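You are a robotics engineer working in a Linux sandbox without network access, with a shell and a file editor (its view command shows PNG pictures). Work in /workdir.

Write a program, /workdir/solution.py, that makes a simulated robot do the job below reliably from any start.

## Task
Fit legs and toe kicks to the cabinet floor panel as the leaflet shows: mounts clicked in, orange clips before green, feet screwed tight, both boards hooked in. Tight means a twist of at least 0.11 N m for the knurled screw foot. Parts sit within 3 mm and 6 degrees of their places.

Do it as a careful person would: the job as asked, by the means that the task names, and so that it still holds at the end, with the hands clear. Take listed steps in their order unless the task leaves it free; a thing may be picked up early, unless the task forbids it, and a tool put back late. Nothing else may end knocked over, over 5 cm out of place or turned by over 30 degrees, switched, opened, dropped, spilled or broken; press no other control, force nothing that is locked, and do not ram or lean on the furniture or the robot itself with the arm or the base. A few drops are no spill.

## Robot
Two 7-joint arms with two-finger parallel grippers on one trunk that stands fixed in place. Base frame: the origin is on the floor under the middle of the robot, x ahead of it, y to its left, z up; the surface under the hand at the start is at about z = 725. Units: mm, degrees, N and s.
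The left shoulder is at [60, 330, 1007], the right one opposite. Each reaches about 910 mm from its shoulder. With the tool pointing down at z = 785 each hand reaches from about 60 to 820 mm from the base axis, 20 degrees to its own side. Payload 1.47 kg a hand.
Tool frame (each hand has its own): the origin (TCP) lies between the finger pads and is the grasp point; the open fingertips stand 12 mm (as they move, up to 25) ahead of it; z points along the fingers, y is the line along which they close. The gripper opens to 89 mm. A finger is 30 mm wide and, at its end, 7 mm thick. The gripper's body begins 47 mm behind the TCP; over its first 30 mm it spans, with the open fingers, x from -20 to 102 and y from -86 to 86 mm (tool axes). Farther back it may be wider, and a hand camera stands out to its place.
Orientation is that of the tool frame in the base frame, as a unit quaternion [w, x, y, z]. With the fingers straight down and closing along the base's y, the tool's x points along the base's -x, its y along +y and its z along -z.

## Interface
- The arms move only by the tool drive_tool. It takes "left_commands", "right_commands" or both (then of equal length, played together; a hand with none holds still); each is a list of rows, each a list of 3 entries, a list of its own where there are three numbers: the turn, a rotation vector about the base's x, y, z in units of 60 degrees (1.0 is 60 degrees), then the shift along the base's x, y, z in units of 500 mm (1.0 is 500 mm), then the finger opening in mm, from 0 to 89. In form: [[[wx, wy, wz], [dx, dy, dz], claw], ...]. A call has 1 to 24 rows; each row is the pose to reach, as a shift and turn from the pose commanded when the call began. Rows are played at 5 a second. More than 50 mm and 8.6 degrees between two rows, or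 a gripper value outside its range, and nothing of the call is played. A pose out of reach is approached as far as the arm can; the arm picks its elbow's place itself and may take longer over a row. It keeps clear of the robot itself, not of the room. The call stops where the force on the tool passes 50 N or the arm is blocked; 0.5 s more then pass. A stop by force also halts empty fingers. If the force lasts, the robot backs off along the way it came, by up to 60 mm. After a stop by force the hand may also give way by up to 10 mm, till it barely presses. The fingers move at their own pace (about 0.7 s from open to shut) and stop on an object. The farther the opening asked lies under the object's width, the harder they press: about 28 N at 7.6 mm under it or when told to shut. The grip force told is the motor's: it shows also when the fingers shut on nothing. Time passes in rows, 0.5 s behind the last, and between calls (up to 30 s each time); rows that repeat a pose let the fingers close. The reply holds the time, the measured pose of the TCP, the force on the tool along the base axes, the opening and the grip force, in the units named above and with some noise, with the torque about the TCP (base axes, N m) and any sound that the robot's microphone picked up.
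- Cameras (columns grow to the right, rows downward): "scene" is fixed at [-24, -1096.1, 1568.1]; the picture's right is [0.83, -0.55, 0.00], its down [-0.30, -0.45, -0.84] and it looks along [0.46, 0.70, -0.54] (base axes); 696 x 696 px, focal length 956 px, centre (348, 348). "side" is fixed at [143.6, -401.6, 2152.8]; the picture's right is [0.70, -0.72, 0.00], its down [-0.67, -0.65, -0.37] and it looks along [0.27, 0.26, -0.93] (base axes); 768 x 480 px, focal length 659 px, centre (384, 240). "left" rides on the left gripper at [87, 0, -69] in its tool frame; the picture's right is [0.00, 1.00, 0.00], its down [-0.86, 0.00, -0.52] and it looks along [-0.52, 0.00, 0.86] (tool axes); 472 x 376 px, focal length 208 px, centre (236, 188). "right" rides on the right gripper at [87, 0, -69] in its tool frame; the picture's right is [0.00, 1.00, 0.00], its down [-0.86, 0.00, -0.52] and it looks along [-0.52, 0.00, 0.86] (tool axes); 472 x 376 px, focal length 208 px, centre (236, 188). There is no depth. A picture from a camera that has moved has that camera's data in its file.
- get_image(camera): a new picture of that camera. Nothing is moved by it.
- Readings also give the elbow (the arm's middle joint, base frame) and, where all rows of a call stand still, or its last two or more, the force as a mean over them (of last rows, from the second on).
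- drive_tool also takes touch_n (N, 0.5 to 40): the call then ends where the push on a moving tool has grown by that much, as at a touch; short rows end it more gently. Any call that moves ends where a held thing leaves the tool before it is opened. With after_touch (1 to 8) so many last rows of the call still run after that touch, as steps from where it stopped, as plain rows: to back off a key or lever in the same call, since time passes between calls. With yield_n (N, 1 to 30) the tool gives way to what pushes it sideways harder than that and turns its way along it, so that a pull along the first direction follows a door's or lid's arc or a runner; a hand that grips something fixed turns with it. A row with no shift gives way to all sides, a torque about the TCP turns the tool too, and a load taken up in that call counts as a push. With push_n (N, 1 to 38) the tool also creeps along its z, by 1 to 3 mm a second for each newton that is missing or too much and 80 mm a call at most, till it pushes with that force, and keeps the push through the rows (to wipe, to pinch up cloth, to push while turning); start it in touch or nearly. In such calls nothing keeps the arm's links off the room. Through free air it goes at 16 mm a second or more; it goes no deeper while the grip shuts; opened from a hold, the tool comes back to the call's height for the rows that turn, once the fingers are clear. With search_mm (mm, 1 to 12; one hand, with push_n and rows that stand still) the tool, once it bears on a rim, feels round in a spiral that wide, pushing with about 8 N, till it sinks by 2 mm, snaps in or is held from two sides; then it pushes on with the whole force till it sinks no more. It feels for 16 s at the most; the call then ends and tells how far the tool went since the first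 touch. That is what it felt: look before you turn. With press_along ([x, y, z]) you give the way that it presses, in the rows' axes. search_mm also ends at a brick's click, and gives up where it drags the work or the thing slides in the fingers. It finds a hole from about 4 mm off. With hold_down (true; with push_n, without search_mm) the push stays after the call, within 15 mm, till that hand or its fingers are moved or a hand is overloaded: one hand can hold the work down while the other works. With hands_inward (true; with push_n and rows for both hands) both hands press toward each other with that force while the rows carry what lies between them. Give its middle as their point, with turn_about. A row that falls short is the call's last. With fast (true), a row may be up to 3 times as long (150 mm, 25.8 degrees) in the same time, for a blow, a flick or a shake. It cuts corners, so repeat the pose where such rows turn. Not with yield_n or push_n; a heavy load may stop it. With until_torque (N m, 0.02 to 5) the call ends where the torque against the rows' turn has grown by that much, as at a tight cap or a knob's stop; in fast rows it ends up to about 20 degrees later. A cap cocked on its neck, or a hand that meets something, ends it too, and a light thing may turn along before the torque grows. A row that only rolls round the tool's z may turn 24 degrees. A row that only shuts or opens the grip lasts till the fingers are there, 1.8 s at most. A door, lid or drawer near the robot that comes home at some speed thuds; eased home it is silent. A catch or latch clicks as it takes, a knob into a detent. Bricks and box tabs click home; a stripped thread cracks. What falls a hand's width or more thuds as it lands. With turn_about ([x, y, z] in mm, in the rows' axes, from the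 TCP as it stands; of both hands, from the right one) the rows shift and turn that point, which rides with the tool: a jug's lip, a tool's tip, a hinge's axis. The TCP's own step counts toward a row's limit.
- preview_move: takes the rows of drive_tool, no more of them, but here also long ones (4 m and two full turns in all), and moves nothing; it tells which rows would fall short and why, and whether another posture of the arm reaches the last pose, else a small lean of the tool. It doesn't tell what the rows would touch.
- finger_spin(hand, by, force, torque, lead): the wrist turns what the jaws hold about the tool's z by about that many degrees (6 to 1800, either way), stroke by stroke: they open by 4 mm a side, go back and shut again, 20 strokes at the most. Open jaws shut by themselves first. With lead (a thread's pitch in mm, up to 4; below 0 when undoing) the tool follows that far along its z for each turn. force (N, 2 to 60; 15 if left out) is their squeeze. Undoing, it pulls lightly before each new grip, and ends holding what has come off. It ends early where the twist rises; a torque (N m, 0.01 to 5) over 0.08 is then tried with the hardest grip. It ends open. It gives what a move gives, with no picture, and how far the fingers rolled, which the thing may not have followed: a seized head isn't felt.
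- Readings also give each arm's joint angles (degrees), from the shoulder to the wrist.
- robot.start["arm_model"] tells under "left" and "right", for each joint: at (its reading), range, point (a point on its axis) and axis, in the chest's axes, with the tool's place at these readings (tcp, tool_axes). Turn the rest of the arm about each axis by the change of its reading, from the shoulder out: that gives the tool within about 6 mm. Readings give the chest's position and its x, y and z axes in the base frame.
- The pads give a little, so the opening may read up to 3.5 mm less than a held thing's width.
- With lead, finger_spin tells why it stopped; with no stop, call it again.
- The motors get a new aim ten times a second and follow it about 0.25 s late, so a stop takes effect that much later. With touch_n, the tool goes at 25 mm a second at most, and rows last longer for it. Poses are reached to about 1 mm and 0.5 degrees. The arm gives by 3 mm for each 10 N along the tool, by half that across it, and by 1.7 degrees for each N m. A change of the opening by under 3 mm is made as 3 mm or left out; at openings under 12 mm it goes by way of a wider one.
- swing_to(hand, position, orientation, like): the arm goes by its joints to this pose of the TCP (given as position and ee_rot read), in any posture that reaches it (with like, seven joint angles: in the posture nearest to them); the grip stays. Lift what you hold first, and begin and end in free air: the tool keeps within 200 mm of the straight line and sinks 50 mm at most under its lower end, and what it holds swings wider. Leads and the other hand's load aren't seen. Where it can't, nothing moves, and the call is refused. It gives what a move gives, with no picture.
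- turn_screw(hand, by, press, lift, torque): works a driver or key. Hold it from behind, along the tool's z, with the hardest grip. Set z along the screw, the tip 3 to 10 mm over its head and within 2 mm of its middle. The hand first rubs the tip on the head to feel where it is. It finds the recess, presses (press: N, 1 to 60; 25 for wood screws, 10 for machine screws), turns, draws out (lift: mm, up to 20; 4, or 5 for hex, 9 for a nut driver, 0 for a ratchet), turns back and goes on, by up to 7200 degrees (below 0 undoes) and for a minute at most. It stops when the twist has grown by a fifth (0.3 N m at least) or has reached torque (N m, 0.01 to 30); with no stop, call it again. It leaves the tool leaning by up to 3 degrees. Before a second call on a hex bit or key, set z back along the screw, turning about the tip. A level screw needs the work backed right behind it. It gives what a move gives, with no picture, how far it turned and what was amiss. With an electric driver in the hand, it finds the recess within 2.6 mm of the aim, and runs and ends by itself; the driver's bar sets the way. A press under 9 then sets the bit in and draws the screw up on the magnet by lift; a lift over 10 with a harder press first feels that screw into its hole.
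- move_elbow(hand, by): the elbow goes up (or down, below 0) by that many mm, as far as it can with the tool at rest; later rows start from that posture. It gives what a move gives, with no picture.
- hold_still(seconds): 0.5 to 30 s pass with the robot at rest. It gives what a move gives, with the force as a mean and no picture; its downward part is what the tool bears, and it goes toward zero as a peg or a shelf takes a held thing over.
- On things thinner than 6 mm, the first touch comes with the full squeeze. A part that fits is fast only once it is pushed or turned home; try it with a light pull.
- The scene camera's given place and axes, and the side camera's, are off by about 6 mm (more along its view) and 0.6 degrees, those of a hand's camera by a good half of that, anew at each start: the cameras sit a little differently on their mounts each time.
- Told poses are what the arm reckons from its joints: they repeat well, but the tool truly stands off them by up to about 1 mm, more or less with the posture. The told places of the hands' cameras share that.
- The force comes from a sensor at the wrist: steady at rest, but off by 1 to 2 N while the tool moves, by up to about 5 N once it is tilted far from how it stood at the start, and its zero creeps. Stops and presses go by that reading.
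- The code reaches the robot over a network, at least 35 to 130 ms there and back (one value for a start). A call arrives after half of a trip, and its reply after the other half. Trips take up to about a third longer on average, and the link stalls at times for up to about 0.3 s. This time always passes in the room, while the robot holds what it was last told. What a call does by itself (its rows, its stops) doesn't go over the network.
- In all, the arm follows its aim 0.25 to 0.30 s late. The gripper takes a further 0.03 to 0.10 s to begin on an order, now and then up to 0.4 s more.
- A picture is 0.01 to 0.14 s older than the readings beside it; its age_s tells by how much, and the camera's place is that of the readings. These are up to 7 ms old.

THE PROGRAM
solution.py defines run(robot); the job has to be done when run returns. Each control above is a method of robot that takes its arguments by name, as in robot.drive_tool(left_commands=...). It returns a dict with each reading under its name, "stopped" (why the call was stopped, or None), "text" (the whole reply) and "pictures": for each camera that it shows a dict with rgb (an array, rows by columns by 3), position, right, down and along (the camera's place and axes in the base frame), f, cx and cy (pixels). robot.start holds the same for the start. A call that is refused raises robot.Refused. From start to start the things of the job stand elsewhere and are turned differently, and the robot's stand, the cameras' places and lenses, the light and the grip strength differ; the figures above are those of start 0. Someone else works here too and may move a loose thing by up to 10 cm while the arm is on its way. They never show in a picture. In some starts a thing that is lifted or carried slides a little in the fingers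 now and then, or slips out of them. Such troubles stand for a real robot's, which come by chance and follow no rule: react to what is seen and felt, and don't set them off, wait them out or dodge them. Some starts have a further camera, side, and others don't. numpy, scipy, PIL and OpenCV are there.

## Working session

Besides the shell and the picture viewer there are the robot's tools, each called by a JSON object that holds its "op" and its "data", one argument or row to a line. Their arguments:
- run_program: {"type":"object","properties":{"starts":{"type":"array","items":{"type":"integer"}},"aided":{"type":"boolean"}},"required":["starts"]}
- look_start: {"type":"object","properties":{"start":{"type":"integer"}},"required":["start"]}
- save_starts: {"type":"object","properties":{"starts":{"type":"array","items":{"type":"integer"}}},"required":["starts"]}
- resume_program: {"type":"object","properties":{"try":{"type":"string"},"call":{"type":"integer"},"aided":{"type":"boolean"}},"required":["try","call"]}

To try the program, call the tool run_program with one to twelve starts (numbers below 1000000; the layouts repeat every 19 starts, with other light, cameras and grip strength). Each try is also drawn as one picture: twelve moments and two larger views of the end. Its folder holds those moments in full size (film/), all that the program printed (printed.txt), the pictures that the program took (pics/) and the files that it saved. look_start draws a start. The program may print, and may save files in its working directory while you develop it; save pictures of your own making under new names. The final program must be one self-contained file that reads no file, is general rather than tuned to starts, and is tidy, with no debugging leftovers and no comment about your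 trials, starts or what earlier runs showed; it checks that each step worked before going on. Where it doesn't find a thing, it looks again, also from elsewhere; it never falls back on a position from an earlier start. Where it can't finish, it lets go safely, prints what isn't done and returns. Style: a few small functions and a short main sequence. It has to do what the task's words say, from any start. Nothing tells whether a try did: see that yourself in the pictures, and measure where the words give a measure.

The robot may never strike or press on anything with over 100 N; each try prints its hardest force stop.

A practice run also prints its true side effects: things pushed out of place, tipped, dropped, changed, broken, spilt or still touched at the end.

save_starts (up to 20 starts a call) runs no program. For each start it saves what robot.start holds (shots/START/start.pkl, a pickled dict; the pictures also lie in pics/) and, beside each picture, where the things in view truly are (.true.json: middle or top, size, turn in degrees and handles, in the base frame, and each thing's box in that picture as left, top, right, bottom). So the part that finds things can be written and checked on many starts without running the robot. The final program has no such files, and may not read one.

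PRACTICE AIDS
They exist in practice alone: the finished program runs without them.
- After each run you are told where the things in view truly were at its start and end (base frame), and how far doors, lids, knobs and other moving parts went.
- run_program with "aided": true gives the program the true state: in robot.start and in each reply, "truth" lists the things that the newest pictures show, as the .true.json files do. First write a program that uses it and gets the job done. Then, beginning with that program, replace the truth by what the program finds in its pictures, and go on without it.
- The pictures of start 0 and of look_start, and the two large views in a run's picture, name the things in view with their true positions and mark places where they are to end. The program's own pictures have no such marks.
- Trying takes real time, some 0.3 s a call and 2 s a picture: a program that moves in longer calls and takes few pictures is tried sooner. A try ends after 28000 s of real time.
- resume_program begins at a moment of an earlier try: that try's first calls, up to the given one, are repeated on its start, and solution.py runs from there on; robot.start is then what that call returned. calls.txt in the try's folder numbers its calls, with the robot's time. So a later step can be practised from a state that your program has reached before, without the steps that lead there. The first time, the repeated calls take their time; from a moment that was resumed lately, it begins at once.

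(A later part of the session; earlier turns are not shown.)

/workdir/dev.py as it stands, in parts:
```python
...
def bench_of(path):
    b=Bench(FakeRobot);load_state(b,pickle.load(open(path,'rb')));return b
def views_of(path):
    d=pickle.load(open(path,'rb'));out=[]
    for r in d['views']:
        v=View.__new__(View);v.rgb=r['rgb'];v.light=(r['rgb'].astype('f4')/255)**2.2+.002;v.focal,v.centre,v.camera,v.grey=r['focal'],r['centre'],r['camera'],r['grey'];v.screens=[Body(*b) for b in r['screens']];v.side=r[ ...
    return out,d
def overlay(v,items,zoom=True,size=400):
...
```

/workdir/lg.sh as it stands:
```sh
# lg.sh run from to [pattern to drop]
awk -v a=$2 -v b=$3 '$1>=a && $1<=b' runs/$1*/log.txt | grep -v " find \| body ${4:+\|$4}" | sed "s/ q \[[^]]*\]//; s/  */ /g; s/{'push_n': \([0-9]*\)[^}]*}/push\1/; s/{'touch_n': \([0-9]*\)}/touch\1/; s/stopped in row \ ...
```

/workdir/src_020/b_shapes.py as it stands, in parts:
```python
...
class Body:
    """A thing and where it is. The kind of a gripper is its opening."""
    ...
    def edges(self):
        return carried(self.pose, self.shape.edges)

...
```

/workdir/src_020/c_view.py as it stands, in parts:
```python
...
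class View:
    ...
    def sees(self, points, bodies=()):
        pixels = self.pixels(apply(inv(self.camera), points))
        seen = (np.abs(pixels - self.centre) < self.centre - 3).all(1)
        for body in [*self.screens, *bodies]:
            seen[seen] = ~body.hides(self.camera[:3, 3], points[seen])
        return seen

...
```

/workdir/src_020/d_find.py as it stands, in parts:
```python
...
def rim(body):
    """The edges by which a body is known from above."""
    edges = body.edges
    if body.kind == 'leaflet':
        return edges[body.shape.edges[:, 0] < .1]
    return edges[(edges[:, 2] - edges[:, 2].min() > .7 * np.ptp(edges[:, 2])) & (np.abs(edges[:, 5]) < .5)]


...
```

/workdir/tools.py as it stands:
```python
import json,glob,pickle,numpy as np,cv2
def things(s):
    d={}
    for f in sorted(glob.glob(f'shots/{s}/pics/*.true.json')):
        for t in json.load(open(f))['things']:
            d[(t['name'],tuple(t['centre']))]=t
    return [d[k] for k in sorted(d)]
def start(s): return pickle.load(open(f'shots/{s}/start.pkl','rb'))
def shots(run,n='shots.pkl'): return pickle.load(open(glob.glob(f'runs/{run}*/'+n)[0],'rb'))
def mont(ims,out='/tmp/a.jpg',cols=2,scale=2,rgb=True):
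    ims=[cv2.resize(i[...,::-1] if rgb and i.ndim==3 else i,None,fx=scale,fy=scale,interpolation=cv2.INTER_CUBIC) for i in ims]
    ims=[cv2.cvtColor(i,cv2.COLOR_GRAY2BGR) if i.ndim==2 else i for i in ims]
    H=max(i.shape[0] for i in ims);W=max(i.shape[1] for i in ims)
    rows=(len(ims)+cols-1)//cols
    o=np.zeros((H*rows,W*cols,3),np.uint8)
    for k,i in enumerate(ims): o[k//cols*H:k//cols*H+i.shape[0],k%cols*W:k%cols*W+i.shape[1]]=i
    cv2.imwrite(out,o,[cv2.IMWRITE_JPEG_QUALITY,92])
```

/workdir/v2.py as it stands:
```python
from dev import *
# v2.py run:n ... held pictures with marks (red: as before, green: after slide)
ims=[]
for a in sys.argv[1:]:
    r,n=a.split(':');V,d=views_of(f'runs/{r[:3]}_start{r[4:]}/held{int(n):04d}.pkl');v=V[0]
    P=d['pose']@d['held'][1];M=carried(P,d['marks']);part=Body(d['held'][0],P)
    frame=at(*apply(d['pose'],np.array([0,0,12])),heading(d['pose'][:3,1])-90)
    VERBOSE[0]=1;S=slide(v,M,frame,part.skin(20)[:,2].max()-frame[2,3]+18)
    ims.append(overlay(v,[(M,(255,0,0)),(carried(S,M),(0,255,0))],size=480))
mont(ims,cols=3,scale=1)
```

```bash
cd /workdir; sh lg.sh 020_start89 454 570 "around"; ls runs/020_start89/ | grep -v "^state\|^hold\|^pick\|^after" | tr '\n' ' '
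```

```text
 454 704.9 . l 5 touch4 [719. 261.1 786.8] F [-0.2 1.1 0.3] T [-0.18 -0.08 -0.1] o 29.9 STOP5: touch
 454 704.9 SETDOWN 1.8 0
 455 706.0 . l 1 [719. 261.1 786.7] F [-0.5 1. 0.3] T [-0.16 -0.06 -0.09] o 40.5 
 456 707.0 . l 0 swing [718.9 261.1 789.8] F [-0.5 1.3 0.1] T [-0.18 -0.07 -0.12] o 40.5 
 457 708.7 . l 5 [718.6 261.4 887.8] F [-0.4 1.3 0.] T [-0.18 -0.09 -0.12] o 40.5 
 458 708.7 MOVE 7 leg [731.1 260.7 725. 0. 0.] left 0 30 0 0.0
 459 713.4 . l 8 [731.1 260.6 886.2] F [0.1 0.1 0.4] T [-0.03 0. -0.01] o 40.5 
 462 715.6 . l 1 [732. 262.2 885.8] F [0.2 0.3 0.3] T [-0.06 0.01 -0.01] o 40.5 
 463 716.5 . l 1 touch5 [732. 262.4 886.] F [0. 0.2 0.3] T [-0.04 -0.01 -0.01] o 40.5 
 466 718.7 . l 1 [730.7 262.3 886.2] F [0. 0.3 0.3] T [-0.05 -0.01 -0.01] o 40.5 
 467 723.6 . l 21 touch5 [730.4 262.1 783.9] F [0.3 0.2 0.4] T [-0.04 0.02 -0.01] o 40.5 
 468 724.7 . l 1 [730.5 262.1 784.3] F [0.1 0.1 1.2] T [-0.08 0.02 0.] o 29.9 
 468 724.7 picked [-0.14 -0.04 -0.53 -0.46 -0.12 0.04]
 470 725.9 hold [-0.14 -0.09 -0. 0.01 0.06 -0.] 62
 471 728.1 . l 1 [730.2 262.2 796.1] F [-0.2 0.2 -0.6] T [-0.04 -0.04 -0.01] o 29.9 
 471 728.1 route 273.0 [44, 62] [[731, 262, 71], [724, 251, 71], [698, 226, 71], [678, 211, 71], [667, 204, 71], [666, 196, 71], [670, 182, 84], [667,
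 472 730.0 . l 6 [669.9 178.9 811.2] F [0.1 0.5 -0.6] T [-0.08 -0.02 -0.01] o 29.9 
 474 731.2 slide [2. 2. -4.91] 0.41 0.31 !!
 474 731.2 SLID [2.12 0.01 2.11 -0. -4.82 -0.]
 474 731.2 route 170.0 [52] [[670, 179, 86], [666, 159, 88], [651, 132, 88], [637, 111, 88], [629, 99, 95], [625, 96, 100], [625, 100, 103], [623, 103
 475 734.6 . l 6 [621.3 103.6 834.9] F [0.3 0.3 -0.4] T [-0.06 0.03 -0.01] o 29.9 
 477 735.7 slide [2. 1. -4.99] 0.32 0.29 !!
 477 735.7 SLID [2.02 -0.02 1.12 0. -4.81 -0.]
 477 735.7 route 52.0 [] [[621, 104, 110], [621, 104, 110], [615, 102, 109], [609, 100, 109], [603, 99, 110], [597, 97, 111], [591, 95, 110], [585, 94
 478 739.2 . l 3 [573. 90.5 835.6] F [0.1 0.1 -0.5] T [-0.04 -0.01 -0.01] o 29.9 
 480 740.3 slide [-0. -13. 0.98] 0.52 0.34 !!
 480 740.3 SLID [0.16 -0.03 -13.09 0. 0.78 -0.]
 481 743.4 . l 1 [573.9 90.6 849.] F [0.4 0.1 -0.6] T [-0.06 0.03 -0.01] o 29.9 
 481 743.4 route 1.0 [] [[573, 90, 124], [573, 90, 124], [573, 90, 124], [573, 90, 124], [573, 90, 124], [573, 90, 124], [574, 90, 124], [574, 90, 123
 482 744.3 . l 1 [573.7 91. 848.1] F [0. 0.2 -0.4] T [-0.05 0. -0.02] o 29.9 
 484 745.4 slide [0. -0. 0.] 0.41 0.41 
 484 745.4 panel [-0.49 0.12 -0.55 0.09 0.21 -0.05] 118 1.0
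 484 745.4 host [0.09 -0.01 0. 0. 0. 0.01]
 485 746.8 . l 1 [573.9 90.8 848.5] F [0. 0.4 -0.4] T [-0.08 -0.01 -0.02] o 29.9 
 486 750.0 . l 15 touch10 [574. 90.1 825.] F [0. 0.2 1.1] T [-0.09 -0.05 -0.01] o 29.9 STOP13: touch
 486 750.0 PECK leg 0 IN 10.6 [0.18 0.42 -0.1 -0.09 0.03] left 0
 487 753.1 . l 12 push8 [574.2 89.7 824.8] F [-1.5 1.1 6.9] T [-0.14 -0.04 -0.03] o 29.9 
 488 755.1 . l 1 [574.1 89.8 824.9] F [0. 0.4 0.6] T [-0.09 -0.01 -0.01] o 40.0 
 489 756.0 . l 0 swing [574.1 89.9 829.] F [0.1 0.3 0.5] T [-0.07 0.01 -0.02] o 40.0 
 490 757.3 . l 3 [574. 89.7 887.6] F [0.1 0.4 0.1] T [-0.07 0.01 -0.02] o 40.0 
 492 758.5 panel [0.05 -0.24 -0.33 -0.08 0.21 -0.04] 141 0.99
 492 758.5 AFTER leg [0.64 -0.39 0. 0. 0. 4.63] [0.39 0.39 0.]
 492 758.5 MISHAP the leg does not show in its seat
 494 761.0 . l 1 [574.1 89.7 887.4] F [0.1 0.5 0.2] T [-0.09 0.01 -0.02] o 49.9 
 495 761.9 . l 0 swing [574.2 89.8 891.4] F [-0.1 0.5 0.4] T [-0.1 -0.03 -0.02] o 49.9 
 496 765.3 . l 9 [451.2 400.6 979.8] F [-0.2 0.3 0.3] T [-0.06 -0.03 -0.02] o 49.9 
 499 768.2 . l 4 [581.2 399.9 979.8] F [-0.2 0.5 0.1] T [-0.09 -0.05 -0.02] o 49.9 
 502 771.8 . l 4 [710.4 401.1 980.] F [-0.1 0.6 0.2] T [-0.12 -0.03 -0.04] o 49.9 
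 505 775.8 . l 6 [710.4 152. 980.6] F [-0.3 0.6 0.3] T [-0.12 -0.04 -0.05] o 49.9 
 508 779.3 . l 4 [581.1 148.5 980.4] F [-0.1 0.3 0.4] T [-0.08 -0.02 -0.03] o 49.9 
 511 782.2 . l 4 [450.6 151. 979.2] F [-0.3 0.1 0.5] T [-0.04 -0.04 0.] o 49.9 
 514 785.4 . l 0 swing [450.2 462.4 1000.2] F [0. 0.4 0.2] T [-0.08 -0.02 -0.02] o 49.9 
 515 786.5 . r 2 [450.6 -399.1 979.9] F [-0.4 -0.4 -0.5] T [0.07 -0.07 0.03] o 40.5 
 518 790.1 . r 4 [580.3 -400. 980.6] F [-0.3 -0.6 -0.4] T [0.09 -0.07 0.03] o 40.5 
 521 793.0 . r 4 [710.6 -399.5 979.8] F [-0.7 -0.8 -0.4] T [0.1 -0.13 0.06] o 40.0 
 524 797.0 . r 6 [710.4 -150. 980.] F [-0.7 -0.6 -0.5] T [0.08 -0.14 0.04] o 40.0 
 527 800.8 . r 4 [581.6 -149. 980.1] F [-0.4 -0.6 -0.3] T [0.1 -0.06 0.03] o 40.0 
 530 803.5 . r 4 [450.5 -148.9 979.5] F [-0.3 -0.6 -0.3] T [0.09 -0.03 0.03] o 40.0 
 533 836.9 . r 0 swing [450.2 -462.1 999.7] F [-0.4 -0.5 -0.3] T [0.09 -0.07 0.03] o 40.0 
 534 840.7 . l 11 [420. 10.3 916.4] F [0. 0.6 0.] T [-0.12 -0.03 -0.04] o 49.9 
 537 843.5 . l 4 [550.9 9.3 916.1] F [0. 0.2 0.6] T [-0.09 0. -0.02] o 49.9 
 540 846.9 . l 3 [490.9 89.6 916.1] F [-0.2 0.4 0.2] T [-0.1 -0.04 -0.03] o 49.9 
 543 849.5 . l 3 [550.5 170.7 916.] F [0. 0.6 0.3] T [-0.11 -0.02 -0.04] o 49.9 
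 545 850.6 STRAY leg [571. 91.] [450.2 85.2 739.1 4.8 75.7] [488. 110. 751.] 0.64
 546 873.6 . l 8 [449.6 462.3 1000.6] F [-0.1 0.2 0.5] T [-0.04 -0.01 -0.02] o 49.9 
 547 875.0 . l 0 swing [450.4 461.2 999.7] F [-0.1 0.6 0.6] T [-0.11 -0.02 -0.03] o 49.9 
 548 875.0 MOVE 7 leg [450.2 85.2 739.1 4.8 75.7] right 60 30 None 2.5
 549 880.3 . r 15 [469.4 99.6 892.7] F [-0.1 -1.4 -0.4] T [0.2 0.01 -0.03] o 40.0 
 552 883.4 . r 1 [468.7 100.1 892.] F [0.1 -1.5 -0.4] T [0.21 0.04 -0.04] o 40.0 
 553 887.1 . r 15 touch5 [468.7 99.5 820.7] F [0.2 -1.5 -0.3] T [0.21 0.05 -0.05] o 40.0 
 556 889.3 . r 1 [468.6 99.4 820.5] F [0.2 -1.4 -0.3] T [0.2 0.06 -0.05] o 40.0 
 557 892.6 . r 13 touch5 [469. 99.6 759.4] F [0.3 -1.5 -0.3] T [0.22 0.06 -0.05] o 40.0 
 558 893.7 . r 1 [468.9 99.8 759.7] F [0.1 -1.3 -0.1] T [0.21 0.08 -0.06] o 29.9 
 558 893.7 picked [-0.17 -0.11 -0.33 0.13 -0.08 -0.07]
 560 894.9 hold [0.37 0.04 0.09 0.03 -0.16 -0.09] 68
 561 897.0 . r 1 [469.2 99.8 773.6] F [0.2 -1.3 -1.2] T [0.19 0.06 -0.04] o 29.9 
 561 897.0 route 142.0 [] [[469, 100, 49], [470, 100, 49], [484, 110, 55], [492, 126, 64], [494, 142, 70], [492, 155, 70], [490, 164, 68], [490, 171, 
 562 900.2 . r 12 [499.4 207.2 773.1] F [-2.4 -2.1 7.1] T [0.15 -0.12 -0.05] o 29.9 
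 564 901.3 slide [-0. 0. 0.] 0.5 0.5 
 565 902.9 . r 7 touch4 [499.6 206.8 773.2] F [-0.9 -0.3 -1.1] T [0.16 -0.12 -0.05] o 29.9 STOP3: touch
 565 902.9 SETDOWN 19.9 0
 566 904.0 . r 1 [501.3 206.2 773.1] F [-0.9 -0.3 -0.8] T [0.12 -0.13 -0.06] o 40.5 
 567 905.0 . r 0 swing [500.8 206.5 777.3] F [-0.8 -0.4 -0.9] T [0.12 -0.12 -0.05] o 40.5 
 568 906.9 . r 6 [501.4 205.5 885.6] F [-1. -0.5 -0.7] T [0.11 -0.11 -0.07] o 40.5 
 570 909.1 . r 1 [501.5 205.9 885.8] F [-0.9 -0.3 -0.8] T [0.1 -0.12 -0.07] o 50.4 
calls.txt film film.png held0078.pkl held0105.pkl held0108.pkl held0133.pkl held0208.pkl held0235.pkl held0238.pkl held0241.pkl held0246.pkl held0251.pkl held0256.pkl held0261.pkl held0266.pkl held0271.pkl held0276.pkl held0281.pkl held0286.pkl held0291.pkl held0295.pkl held0299.pkl held0359.pkl held0362.pkl held0388.pkl held0391.pkl held0394.pkl held0399.pkl held0423.pkl held0426.pkl held0450.pkl held0453.pkl held0474.pkl held0477.pkl held0480.pkl held0484.pkl held0564.pkl held0633.pkl held0636.pkl held0640.pkl held0643.pkl held0713.pkl held0716.pkl held0720.pkl held0723.pkl held0793.pkl held0796.pkl held0800.pkl held0803.pkl held0873.pkl held0876.pkl held0880.pkl held0883.pkl held0969.pkl held0972.pkl held0976.pkl held0979.pkl held1067.pkl held1070.pkl held1074.pkl held1077.pkl log.txt pics printed.txt resurveyall0190.pkl resurveyall0342.pkl resurveyall0532.pkl resurveyall0610.pkl resurveyall0684.pkl resurveyall0764.pkl resurveyall0844.pkl resurveyall0924.pkl resurveyall1020.pkl resurveyall1120.pkl solution.py stray0545.pkl stray0617.pkl stray0697.pkl stray0777.pkl stray0857.pkl stray0939.pkl stray0953.pkl stray1035.pkl stray1049.pkl stray1135.pkl stray1150.pkl stray1164.pkl stray1242.pkl stray1257.pkl stray1266.pkl stray1272.pkl stray1287.pkl stray1302.pkl stray1317.pkl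 stray1329.pkl stray1344.pkl stray1356.pkl stray1371.pkl stray1386.pkl stray1403.pkl stray1418.pkl stray1433.pkl stray1448.pkl stray1460.pkl stray1475.pkl stray1490.pkl stray1496.pkl stray1511.pkl survey0061.pkl 
```

```bash
cd /workdir; python3 v2.py 020_89:474 020_89:477 020_89:480 020_89:450 020_89:453 020_89:235; cat v1.py
```

```text
slide [ 2.    2.   -4.91] 0.41 0.31 !!
slide [ 2.    1.   -4.99] 0.32 0.29 !!
slide [ -0.   -13.     0.98] 0.52 0.34 !!
slide [-2.    1.    6.98] 0.74 0.57 !!
slide [-0.    1.   -0.89] 0.71 0.65 !!
slide [  4.    -1.   -10.61] 0.57 0.41 !!
from dev import *
# v1.py run n n n: pictures at insertion with the model laid over
run=glob.glob(f'runs/{sys.argv[1]}*')[0];ims=[]
for n in sys.argv[2:]:
    V,d=views_of(glob.glob(f'{run}/*[a-z]{int(n):04d}.pkl')[0] if 0 else [f for f in glob.glob(f'{run}/*{int(n):04d}.pkl') if 'state' not in f][0]);v=V[0]
    items=[]
    if len(v.screens)>1:
        e=v.screens[1].edges;items.append((e[v.sees(e[:,:3])],(0,255,0)))
    if 'part' in d: b=Body(*d['part']);items.append((rim(b),(0,255,0)))
    ims.append(overlay(v,items,zoom=bool(items) and 'part' not in d,size=int(__import__("os").environ.get("SZ",400))))
mont(ims,cols=3,scale=1)
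```

View /tmp/a.jpg

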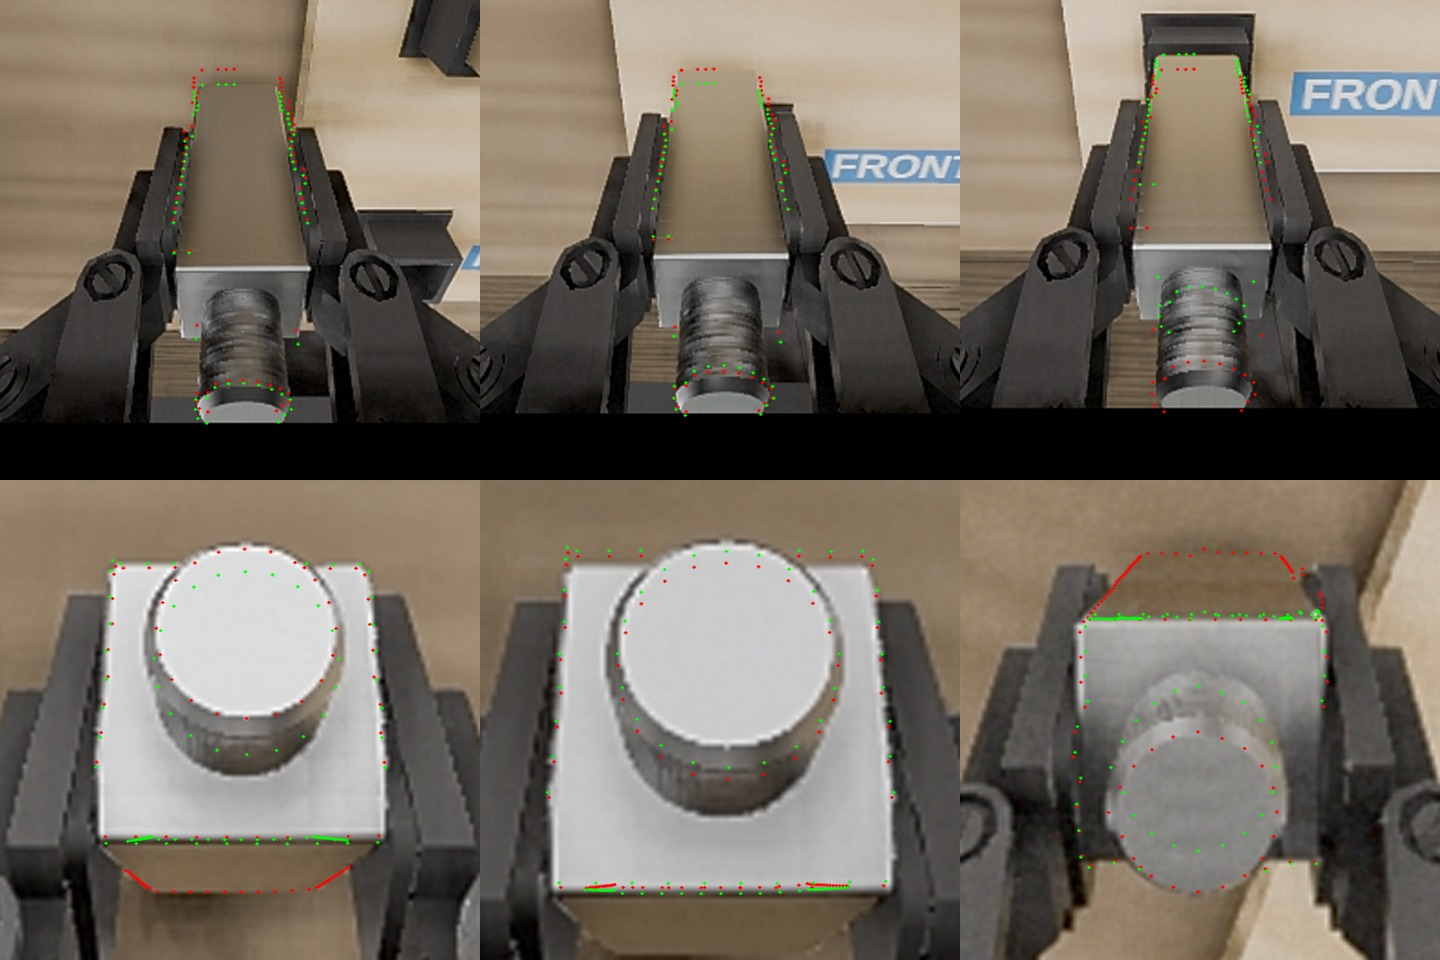

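```bash
cd /workdir; cat dev.py; ls runs/020_start89/ | grep "pick04\|hold04\|after04"; cat > v3.py <<'E'
from dev import *
# v3.py run n..: any saved picture, zoomed round its part
run=glob.glob(f'runs/{sys.argv[1]}*')[0];ims=[]
for n in sys.argv[2:]:
    V,d=views_of([f for f in glob.glob(f'{run}/*{int(n):04d}.pkl') if 'state' not in f][0]);v=V[0]
    b=Body(*d['part']) if 'part' in d else Body(d['held'][0],d['pose']@d['held'][1]) if 'held' in d else None
    items=[(b.edges[v.sees(b.edges[:,:3],[b])],(0,255,0))] if b else []
    ims.append(overlay(v,items,zoom=bool(items),size=480))
mont(ims,cols=3,scale=1)
E
python3 v3.py 020_start89 461 465 470 484 492
```

```text
import glob,time,re,sys
from tools import *
for f in sorted(glob.glob('/workdir/src/*.py')): exec(compile(open(f).read(),f,'exec'))
def log(*a):
    if VERBOSE[0]: print(*a)
VERBOSE=[0]
def save(*a,**k):pass
def save_state(*a):pass
class FakeRobot:
    start=start(0);Refused=Exception
def bench_of(path):
    b=Bench(FakeRobot);load_state(b,pickle.load(open(path,'rb')));return b
def views_of(path):
    d=pickle.load(open(path,'rb'));out=[]
    for r in d['views']:
        v=View.__new__(View);v.rgb=r['rgb'];v.light=(r['rgb'].astype('f4')/255)**2.2+.002;v.focal,v.centre,v.camera,v.grey=r['focal'],r['centre'],r['camera'],r['grey'];v.screens=[Body(*b) for b in r['screens']];v.side=r['side'];out.append(v)
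    return out,d
def overlay(v,items,zoom=True,size=400):
    U=[v.pixels(apply(inv(v.camera),P[:,:3])) for P,c in items]
    if zoom:
        u=U[0] if len(U[0]) else np.array([[0,0],[400,400.]]);c=(u.max(0)+u.min(0))/2;h=max((u.max(0)-u.min(0)).max()/2*1.4,20);k=size/2/h;W=H=size
    else: c=v.centre;k=size/400;W,H=int(v.rgb.shape[1]*k),int(v.rgb.shape[0]*k)
    A=np.array([[k,0,W/2-k*c[0]],[0,k,H/2-k*c[1]]]);w=cv2.warpAffine((255*(v.rgb/255)**.7).astype('u1'),A,(W,H),flags=cv2.INTER_CUBIC)
    for u,(P,col) in zip(U,items):
        for q in u:
            if np.abs(q).max()<2000: cv2.circle(w,tuple((((q-c)*k+[W/2,H/2])*16).astype(int)),16,col,-1,cv2.LINE_AA,4)
    return w
after0406.pkl
after0433.pkl
after0492.pkl
hold0419.pkl
hold0446.pkl
hold0470.pkl
pick0410.pkl
pick0414.pkl
pick0437.pkl
pick0441.pkl
pick0461.pkl
pick0465.pkl
```

View /tmp/a.jpg

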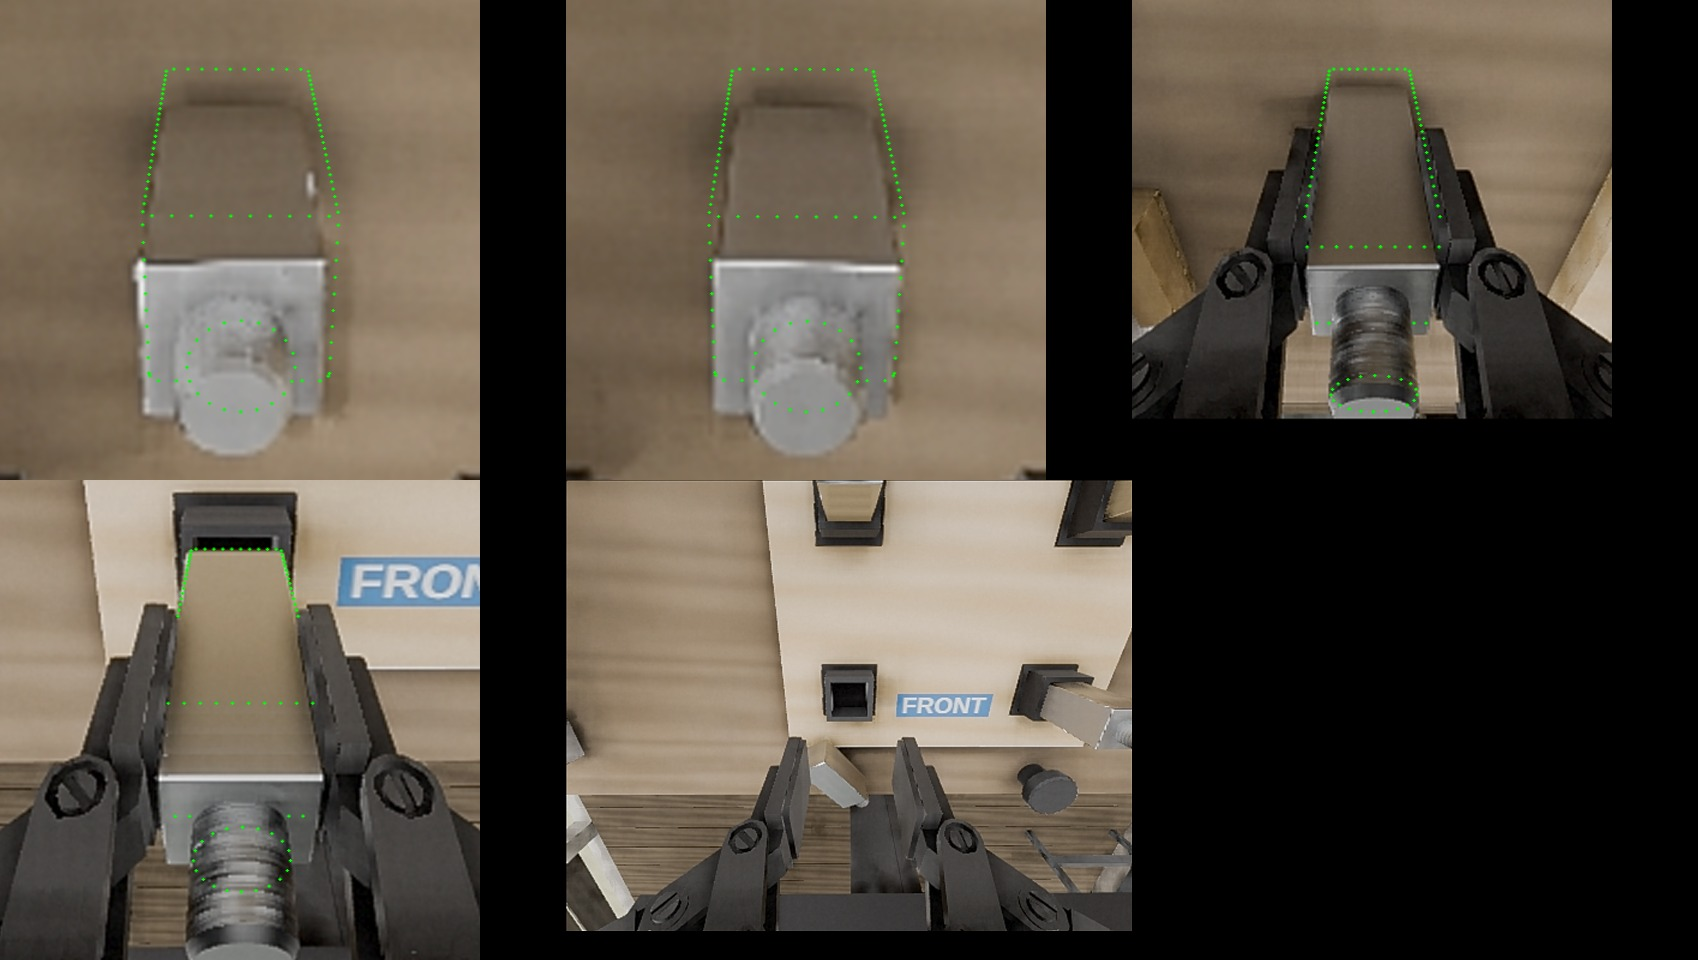

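```bash
cd /workdir; cat > v4.py <<'E'
from dev import *
# v4.py run file view,view..: whole pictures with the last state's bodies laid over
run=glob.glob(f'runs/{sys.argv[1]}*')[0];ims=[]
for a in sys.argv[2:]:
    n,ks=a.split(':');f=[f for f in glob.glob(f'{run}/*{int(n):04d}.pkl') if 'state' not in f][0];V,d=views_of(f)
    st=min([s for s in glob.glob(f'{run}/state*.pkl') if int(s[-8:-4])>=int(n)]+sorted(glob.glob(f'{run}/state*.pkl'))[-1:]);b=bench_of(st)
    for k in ks.split(','):
        v=V[int(k)];items=[(rim(B),(0,255,0)) for B in b.bodies if B.kind!='next bay']
        ims.append(overlay(v,items,zoom=False,size=480))
mont(ims,cols=3,scale=1)
E
python3 v4.py 020_start89 532:0,4,5 610:0,4,5; sh lg.sh 020_start89 610 645 "around"
```

```text
 611 988.6 . r 0 swing [450.8 -461.7 999.9] F [-0.3 -0.4 -0.3] T [0.07 -0.03 0.01] o 50.4 
 612 992.0 . l 9 [491.4 134.9 916.] F [-0.1 0.4 0.4] T [-0.1 -0.03 -0.03] o 49.9 
 615 995.7 . l 4 [491.1 294.2 916.7] F [-0.1 0.8 0.4] T [-0.14 -0.02 -0.06] o 49.9 
 617 996.8 STRAY leg [511. 216.] [507.2 215.7 743.8 -128.3 0.4] [507. 216. 791.] 0.59
 618 996.8 MOVE 7 leg [507.2 215.7 743.8 -128.3 0.] left 0 30 270 0.1
 619 1010.4 . l 7 [507.4 214.9 884.9] F [0.3 0.3 0.2] T [-0.07 0.02 -0.02] o 40.0 
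 622 1012.6 . l 1 [507.3 215.3 884.8] F [0.2 0.6 0.5] T [-0.1 0.02 -0.01] o 40.0 
 623 1013.5 . l 1 touch5 [507.3 215.2 884.8] F [0. 0.5 0.3] T [-0.08 -0.02 -0.01] o 40.0 
 626 1015.7 . l 1 [506.5 216.1 884.6] F [0.1 0.5 0.5] T [-0.1 -0.01 -0.01] o 40.0 
 627 1019.8 . l 17 touch5 [506.4 216. 802.] F [0.2 0.3 0.4] T [-0.06 0. 0.] o 40.0 
 628 1020.9 . l 1 [506.5 215.9 802.1] F [0.4 0.4 0.6] T [-0.06 0.02 0.] o 29.9 
 628 1020.9 picked [-0.11 0.48 0.45 0. 0. -0.09]
 630 1022.0 hold [-0.47 -0.13 0. 0.01 -0.17 0.01] 73
 630 1022.0 route 193.0 [49] [[507, 216, 78], [510, 214, 73], [521, 204, 70], [531, 206, 70], [539, 213, 70], [544, 214, 70], [547, 203, 70], [550, 17
 631 1024.8 . l 5 [549.3 182.3 808.3] F [0. 0.3 -0.6] T [-0.06 -0.02 -0.02] o 29.9 
 633 1025.9 slide [-0. 0. 0.] 0.62 0.62 
 634 1028.0 . l 5 [570.8 90.2 837.1] F [0.1 1.4 -0.3] T [-0.06 0. 0.] o 29.9 
 636 1029.1 slide [0. 0. 0.] 0.59 0.59 
 636 1029.1 panel [3.86 9.8 0.87 -0.09 0.07 2.73] 102 0.48
 636 1029.1 MISHAP the panel has been moved
 638 1031.6 . l 0 swing [570.6 90.6 841.9] F [0.1 1.1 -0.5] T [-0.03 -0.01 -0.01] o 29.9 
 640 1032.8 slide [0. 0. 0.] 0.59 0.59 
 640 1032.8 route 183.0 [] [[571, 91, 117], [564, 132, 112], [559, 178, 88], [557, 207, 70], [557, 218, 70], [558, 215, 70], [560, 207, 70], [562, 201
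 641 1038.2 . l 16 [568.5 211.8 802.2] F [-0.6 -2.8 9.7] T [-0.25 0.13 0.] o 29.9 
 643 1039.3 slide [0. 0. 0.] 0.52 0.52 
 644 1040.7 . l 7 touch4 [567.7 213.2 802.1] F [0.1 0.7 1.5] T [0.03 0.03 -0.01] o 29.9 STOP2: touch
 644 1040.7 SETDOWN 18.8 0
 645 1041.8 . l 1 [567. 213.7 802.] F [0.3 0.4 0.6] T [-0.07 0.02 -0.01] o 39.1 
```

View /tmp/a.jpg

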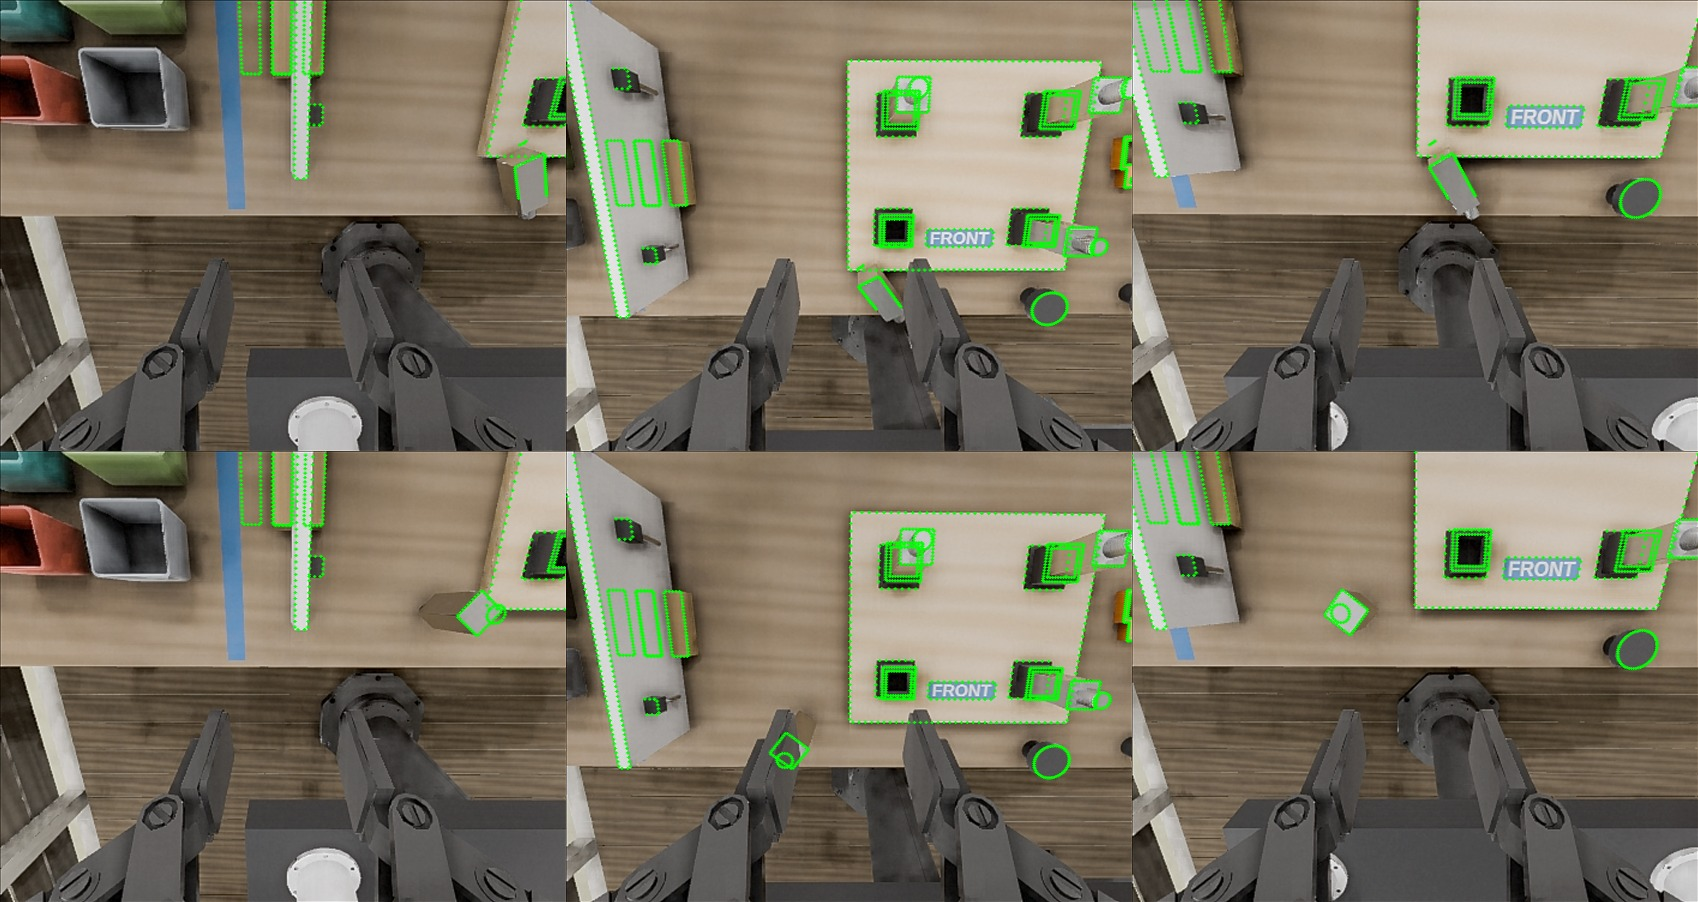

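```bash
cd /workdir; for f in t12 t13 t14 t16 t15; do echo "== $f"; cat $f.py | cut -c1-220; done; ls runs; ls runs/019_start77 | sed 's/[0-9]*\.pkl//' | sort | uniq -c; du -sh runs; df -h /workdir | tail -1
```

```text
== t12
from dev import *
def hits(view,body):
    edges=body.edges;edges=edges[view.sees(edges[:,:3],[body])]
    normals,places,found=view.match(edges,inv(view.camera),2)
    px=view.pixels(apply(inv(view.camera),edges[:,:3]))
    ok=found&(np.abs((px*normals).sum(1)-places)<.9)
    across=np.abs(normals[:,1])>.7
    return np.array([ok[across].sum()/(3+across.sum()),ok[~across].sum()/(3+(~across).sum())])
def slides(view,body,frame,deep):
    edges=body.edges;edges=edges[view.sees(edges[:,:3],[body])]
    reach=norm(body.shape.high-body.shape.low)/2
    trials=np.array(list(itertools.product((-2,0,2),np.arange(-deep,2),np.arange(-25,26)*50/reach)))
    moves=np.tile(np.eye(4),(len(trials),1,1));moves[:,:3,:3]=Rotation.from_rotvec(trials[:,2:]*[0,1,0],degrees=True).as_matrix();moves[:,[0,2],3]=trials[:,:2]
    moves=frame@moves@inv(frame)
    rel=inv(view.camera)@moves
    a,b=(view.pixels(np.einsum('tij,pj->tpi',rel[:,:3,:3],p)+rel[:,None,:3,3]) for p in (edges[:,:3],edges[:,:3]+edges[:,3:]))
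    t=(b-a)/norm(b-a,axis=2,keepdims=True)
    field=cv2.GaussianBlur(grain(view.light),(0,0),.7)
    sc=(cv2.remap(field,a.astype('f4'),None,cv2.INTER_LINEAR)*grain_of(t)).sum(2).mean(1)
    return trials,moves,sc
if __name__=='__main__':
  seen=set();ims=[]
  for f in sorted(glob.glob('runs/019_*/seat*.pkl')):
    V,d=views_of(f);v=V[0];p=v.screens.pop()
    key=(f[10:16],d['slot'],p.kind)
    if key in seen: continue
    seen.add(key)
    tip=apply(d['pose'],np.array([0,0,10.]));frame=at(*tip,heading(d['pose'][:3,1])-90)
    t0=time.time();tr,mv,sc=slides(v,p,frame,30);t1=time.time()-t0
    res=[]
    for k in range(4):
        i=sc.argmax();b=Body(p.kind,mv[i]@p.pose);s0=sc[i];sc[norm((tr-tr[i])*[.5,1,.5],axis=1)<3]=-1
        b.pose=offset(b.edges,[v],[b],frame,(1,.7,1,.2,1,.3),(3,2,2))@b.pose
        res.append((hits(v,b).round(2),six(inv(frame)@b.pose@inv(p.pose)@frame)[[0,2,4]].round(1),round(s0,2),b))
    b=Body(p.kind,offset(p.edges,[v],[p],frame,(2,.7,.05,.2,.3,.3),(3,2,2))@p.pose)
    best=max(res,key=lambda r:r[0].mean())
    print(key[0][-2:],f[-8:-4],key[2][:5],'still',hits(v,b).round(2),'| first',*res[0][:3],'| best',*(best[:3] if best is not res[0] else '='))
== t13
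from dev import *
L=[]
def log(*a): L.append(a)
import dev;dev.log=log
for fn in (slide,): fn.__globals__['log']=log
S={}
for f in sorted(glob.glob('runs/019_*/seat*.pkl')):
    V,d=views_of(f);v=V[0];p=v.screens[1]
    key=(f[14:16],d['slot'])
    if key not in S: S[key]=(f,v,d,p)
slid={('79',0),('79',1),('79',4),('79',6),('80',6),('80',8),('80',10)}
def frame_of(d): return at(*apply(d['pose'],np.array([0,0,12.])),heading(d['pose'][:3,1])-90)
def still(v,d,p): return offset(p.edges,[v],[],frame_of(d),(2,.7,.05,.2,.3,.3),(3,2,2))@p.pose
for key,(f,v,d,p) in S.items():
    out=[]
    for k2,(f2,v2,d2,p2) in S.items():
        if k2==key or k2 in slid or p2.kind[-4:]!=p.kind[-4:]: continue
        rel=inv(d['held'])@d2['held']
        ax=lambda dd:dd['held'][:3,2]
        if norm(ax(d)-ax(d2))>.03 or norm(d['held'][:3,3]-d2['held'][:3,3])>1 or (p.kind[-4:]=='clip' and norm(turn_of(rel))>5): continue
        if k2[0]!=key[0] and key not in slid and p.kind!='foot' and 'clip' not in p.kind: continue
        p2b=Body(p2.kind,still(v2,d2,p2));v2.screens[1]=p2b
        marks=carried(inv(d2['pose']@d2['held'])@p2.pose@inv(p2b.pose)@d2['pose']@d2['held']@inv(d2['pose']),traced(p2b.edges,v2));v2.screens[1]=p2
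        marks=carried(d2['held'],carried(inv(d2['pose']@d2['held']),carried(p2.pose@inv(p2b.pose),traced(p2b.edges,v2))))  # tool frame, nominal pose
        now=p.pose if key in slid else still(v,d,p)
        e=carried(now@inv(p.pose)@d['pose'],marks)
        t0=time.time();m=slide(v,e,frame_of(d),25);t1=time.time()-t0
        a=L[-1];out.append(f"{a[1].round().astype(int) if a[4] else ''}{a[2]:.2f}/{a[3]:.2f}" if a[4] else f"{a[2]:.2f}")
        if len(out)>3: break
    print(key,p.kind[:5],'SLID'*(key in slid),*out)
print(t1)
== t14
from dev import *
ims=[]
for f in ['019_start77/seat0077','019_start80/seat0103','019_start81/seat0108','019_start84/seat0079']:
    V,d=views_of(f'runs/{f}.pkl');v=V[0];p=v.screens[1]
    fr=at(*apply(d['pose'],np.array([0,0,12.])),heading(d['pose'][:3,1])-90)
    p.pose=offset(p.edges,[v],[],fr,(2,.7,.05,.2,.3,.3),(3,2,2))@p.pose
    e=p.edges;v.rgb=(255*(v.rgb/255.)**.7).astype('u1')
    ims.append(overlay(v,[(e[v.sees(e[:,:3])],(0,255,0))],size=600))
mont(ims,cols=2,scale=1)
== t16
from t15 import *
ims=[]
for run,kind,c,true in (('78','mount',(758,-140),at(764,-144,743,0)),('84','leg',(771,-35),None)):
    f=sorted(glob.glob(f'runs/019_start{run}/resurveyall*'))[-1]
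    V,_=views_of(f);st=pickle.load(open(f.replace('resurveyall','state'),'rb'))
    bodies=[Body('panel',st['panel'])]+[Body('mount' if i<4 else 'leg',st['panel']@p) for i,p in st['filled'].items()]+[Body(*b) for b in st['loose']+st['fixtures']]
    print(run,[(b.kind,*b.middle.round()) for b in bodies if norm(b.middle[:2]-c)<200])
    V=sorted(V,key=lambda v:-v.sees(np.array([[*c,750.]])).sum()/norm(v.camera[:2,3]-c))[:5]
    for v in V[:4]:
        E=np.vstack([b.edges for b in bodies if norm(b.middle[:2]-c)<200 or b.kind=='leaflet'])
        ims.append(overlay(v,[(np.array([[*c,750.]])+np.array([[-70,-70,0],[70,70,0]]),(0,255,0)),(E[v.sees(E[:,:3],bodies),:3],(255,0,0))],size=380))
mont(ims,cols=4,scale=1)
== t15
from dev import *
def show(V,bodies,n=3):
    ims=[]
    for b in bodies:
        vs=sorted(V,key=lambda v:-v.sees(b.edges[:,:3],[b]).sum()/norm(v.camera[:3,3]-b.middle))[:n]
        for v in vs:
            e=b.edges;ims.append(overlay(v,[(e[v.sees(e[:,:3],[b]),:3],(255,0,0))],size=250))
    return ims
if __name__=='__main__':
  ims=[]
  for run,kind,c in (('78','mount',(758,-140)),('81','mount',(535,-108)),('82','mount',(660,-9)),('84','leg',(771,-35))):
    f=glob.glob(f'runs/019_start{run}/resurveyall*')[-1];f=sorted(glob.glob(f'runs/019_start{run}/resurveyall*'))[-1]
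    V,_=views_of(f);st=pickle.load(open(f.replace('resurveyall','state'),'rb'))
    old=[(70, 90), (70, -90), (-70, 90), (-70, -90)]
    bodies=[Body('panel',st['panel'])]+[Body('mount' if i<4 else 'leg',st['panel']@p) for i,p in st['filled'].items()]+[Body(*b) for b in st['loose']+st['fixtures']]
    V=sorted(V,key=lambda v:-v.sees(np.array([[*c,750.]])).sum()/norm(v.camera[:2,3]-c))[:5]
    t0=time.time();P=stray_candidates(kind,V,bodies,np.array(c),20);t1=time.time()
    R=[(*settled(Body(kind,p),V,bodies),k) for k,p in enumerate(P)];R.sort(key=lambda r:-r[1])
    print(run,round(t1-t0,1),round(time.time()-t1,1),*[(k,round(s,2),b.middle.round(),round(lean(b.pose))) for b,s,k in R[:5]])
    ims+=show(V,[R[0][0]])
  mont(ims,cols=6,scale=1)
002_start0
003_start0
004_start0
005_start0
006_start0
007_start0
008_start0
009_start0
010_start1
010_start2
010_start6
010_start9
011_start19
011_start22
011_start23
011_start24
011_start26
011_start27
011_start29
011_start30
011_start31
011_start32
011_start33
011_start35
012_start26
012_start27
013_start27
014_start38
014_start40
015_start39
015_start41
015_start42
015_start43
015_start44
015_start45
015_start46
015_start47
015_start48
015_start49
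015_start50
015_start51
016_start57
016_start62
016_start64
017_start65
017_start66
017_start67
017_start68
017_start69
017_start70
017_start71
017_start72
017_start73
017_start74
017_start75
017_start76
018_start0
019_start77
019_start78
019_start79
019_start80
019_start81
019_start82
019_start83
019_start84
020_start85
020_start86
020_start87
020_start88
020_start89
020_start90
020_start91
020_start92
     13 after
      1 calls.txt
      1 film
      1 film.png
      1 log.txt
     28 pick
      1 pics
      1 printed.txt
     29 seat
      1 solution.py
     14 state
      1 survey
3.3G	runs
/dev/vda        252G  4.7G   77G   6% /
```

```bash
cd /workdir; grep -H "SLID\|slipped" runs/020_*/log.txt | sed 's/runs.020_start//; s/.log.txt//; s/  */ /g' | awk '{print}' | cut -c1-90 | column -c 200
```

```text
bash: column: command not found
```

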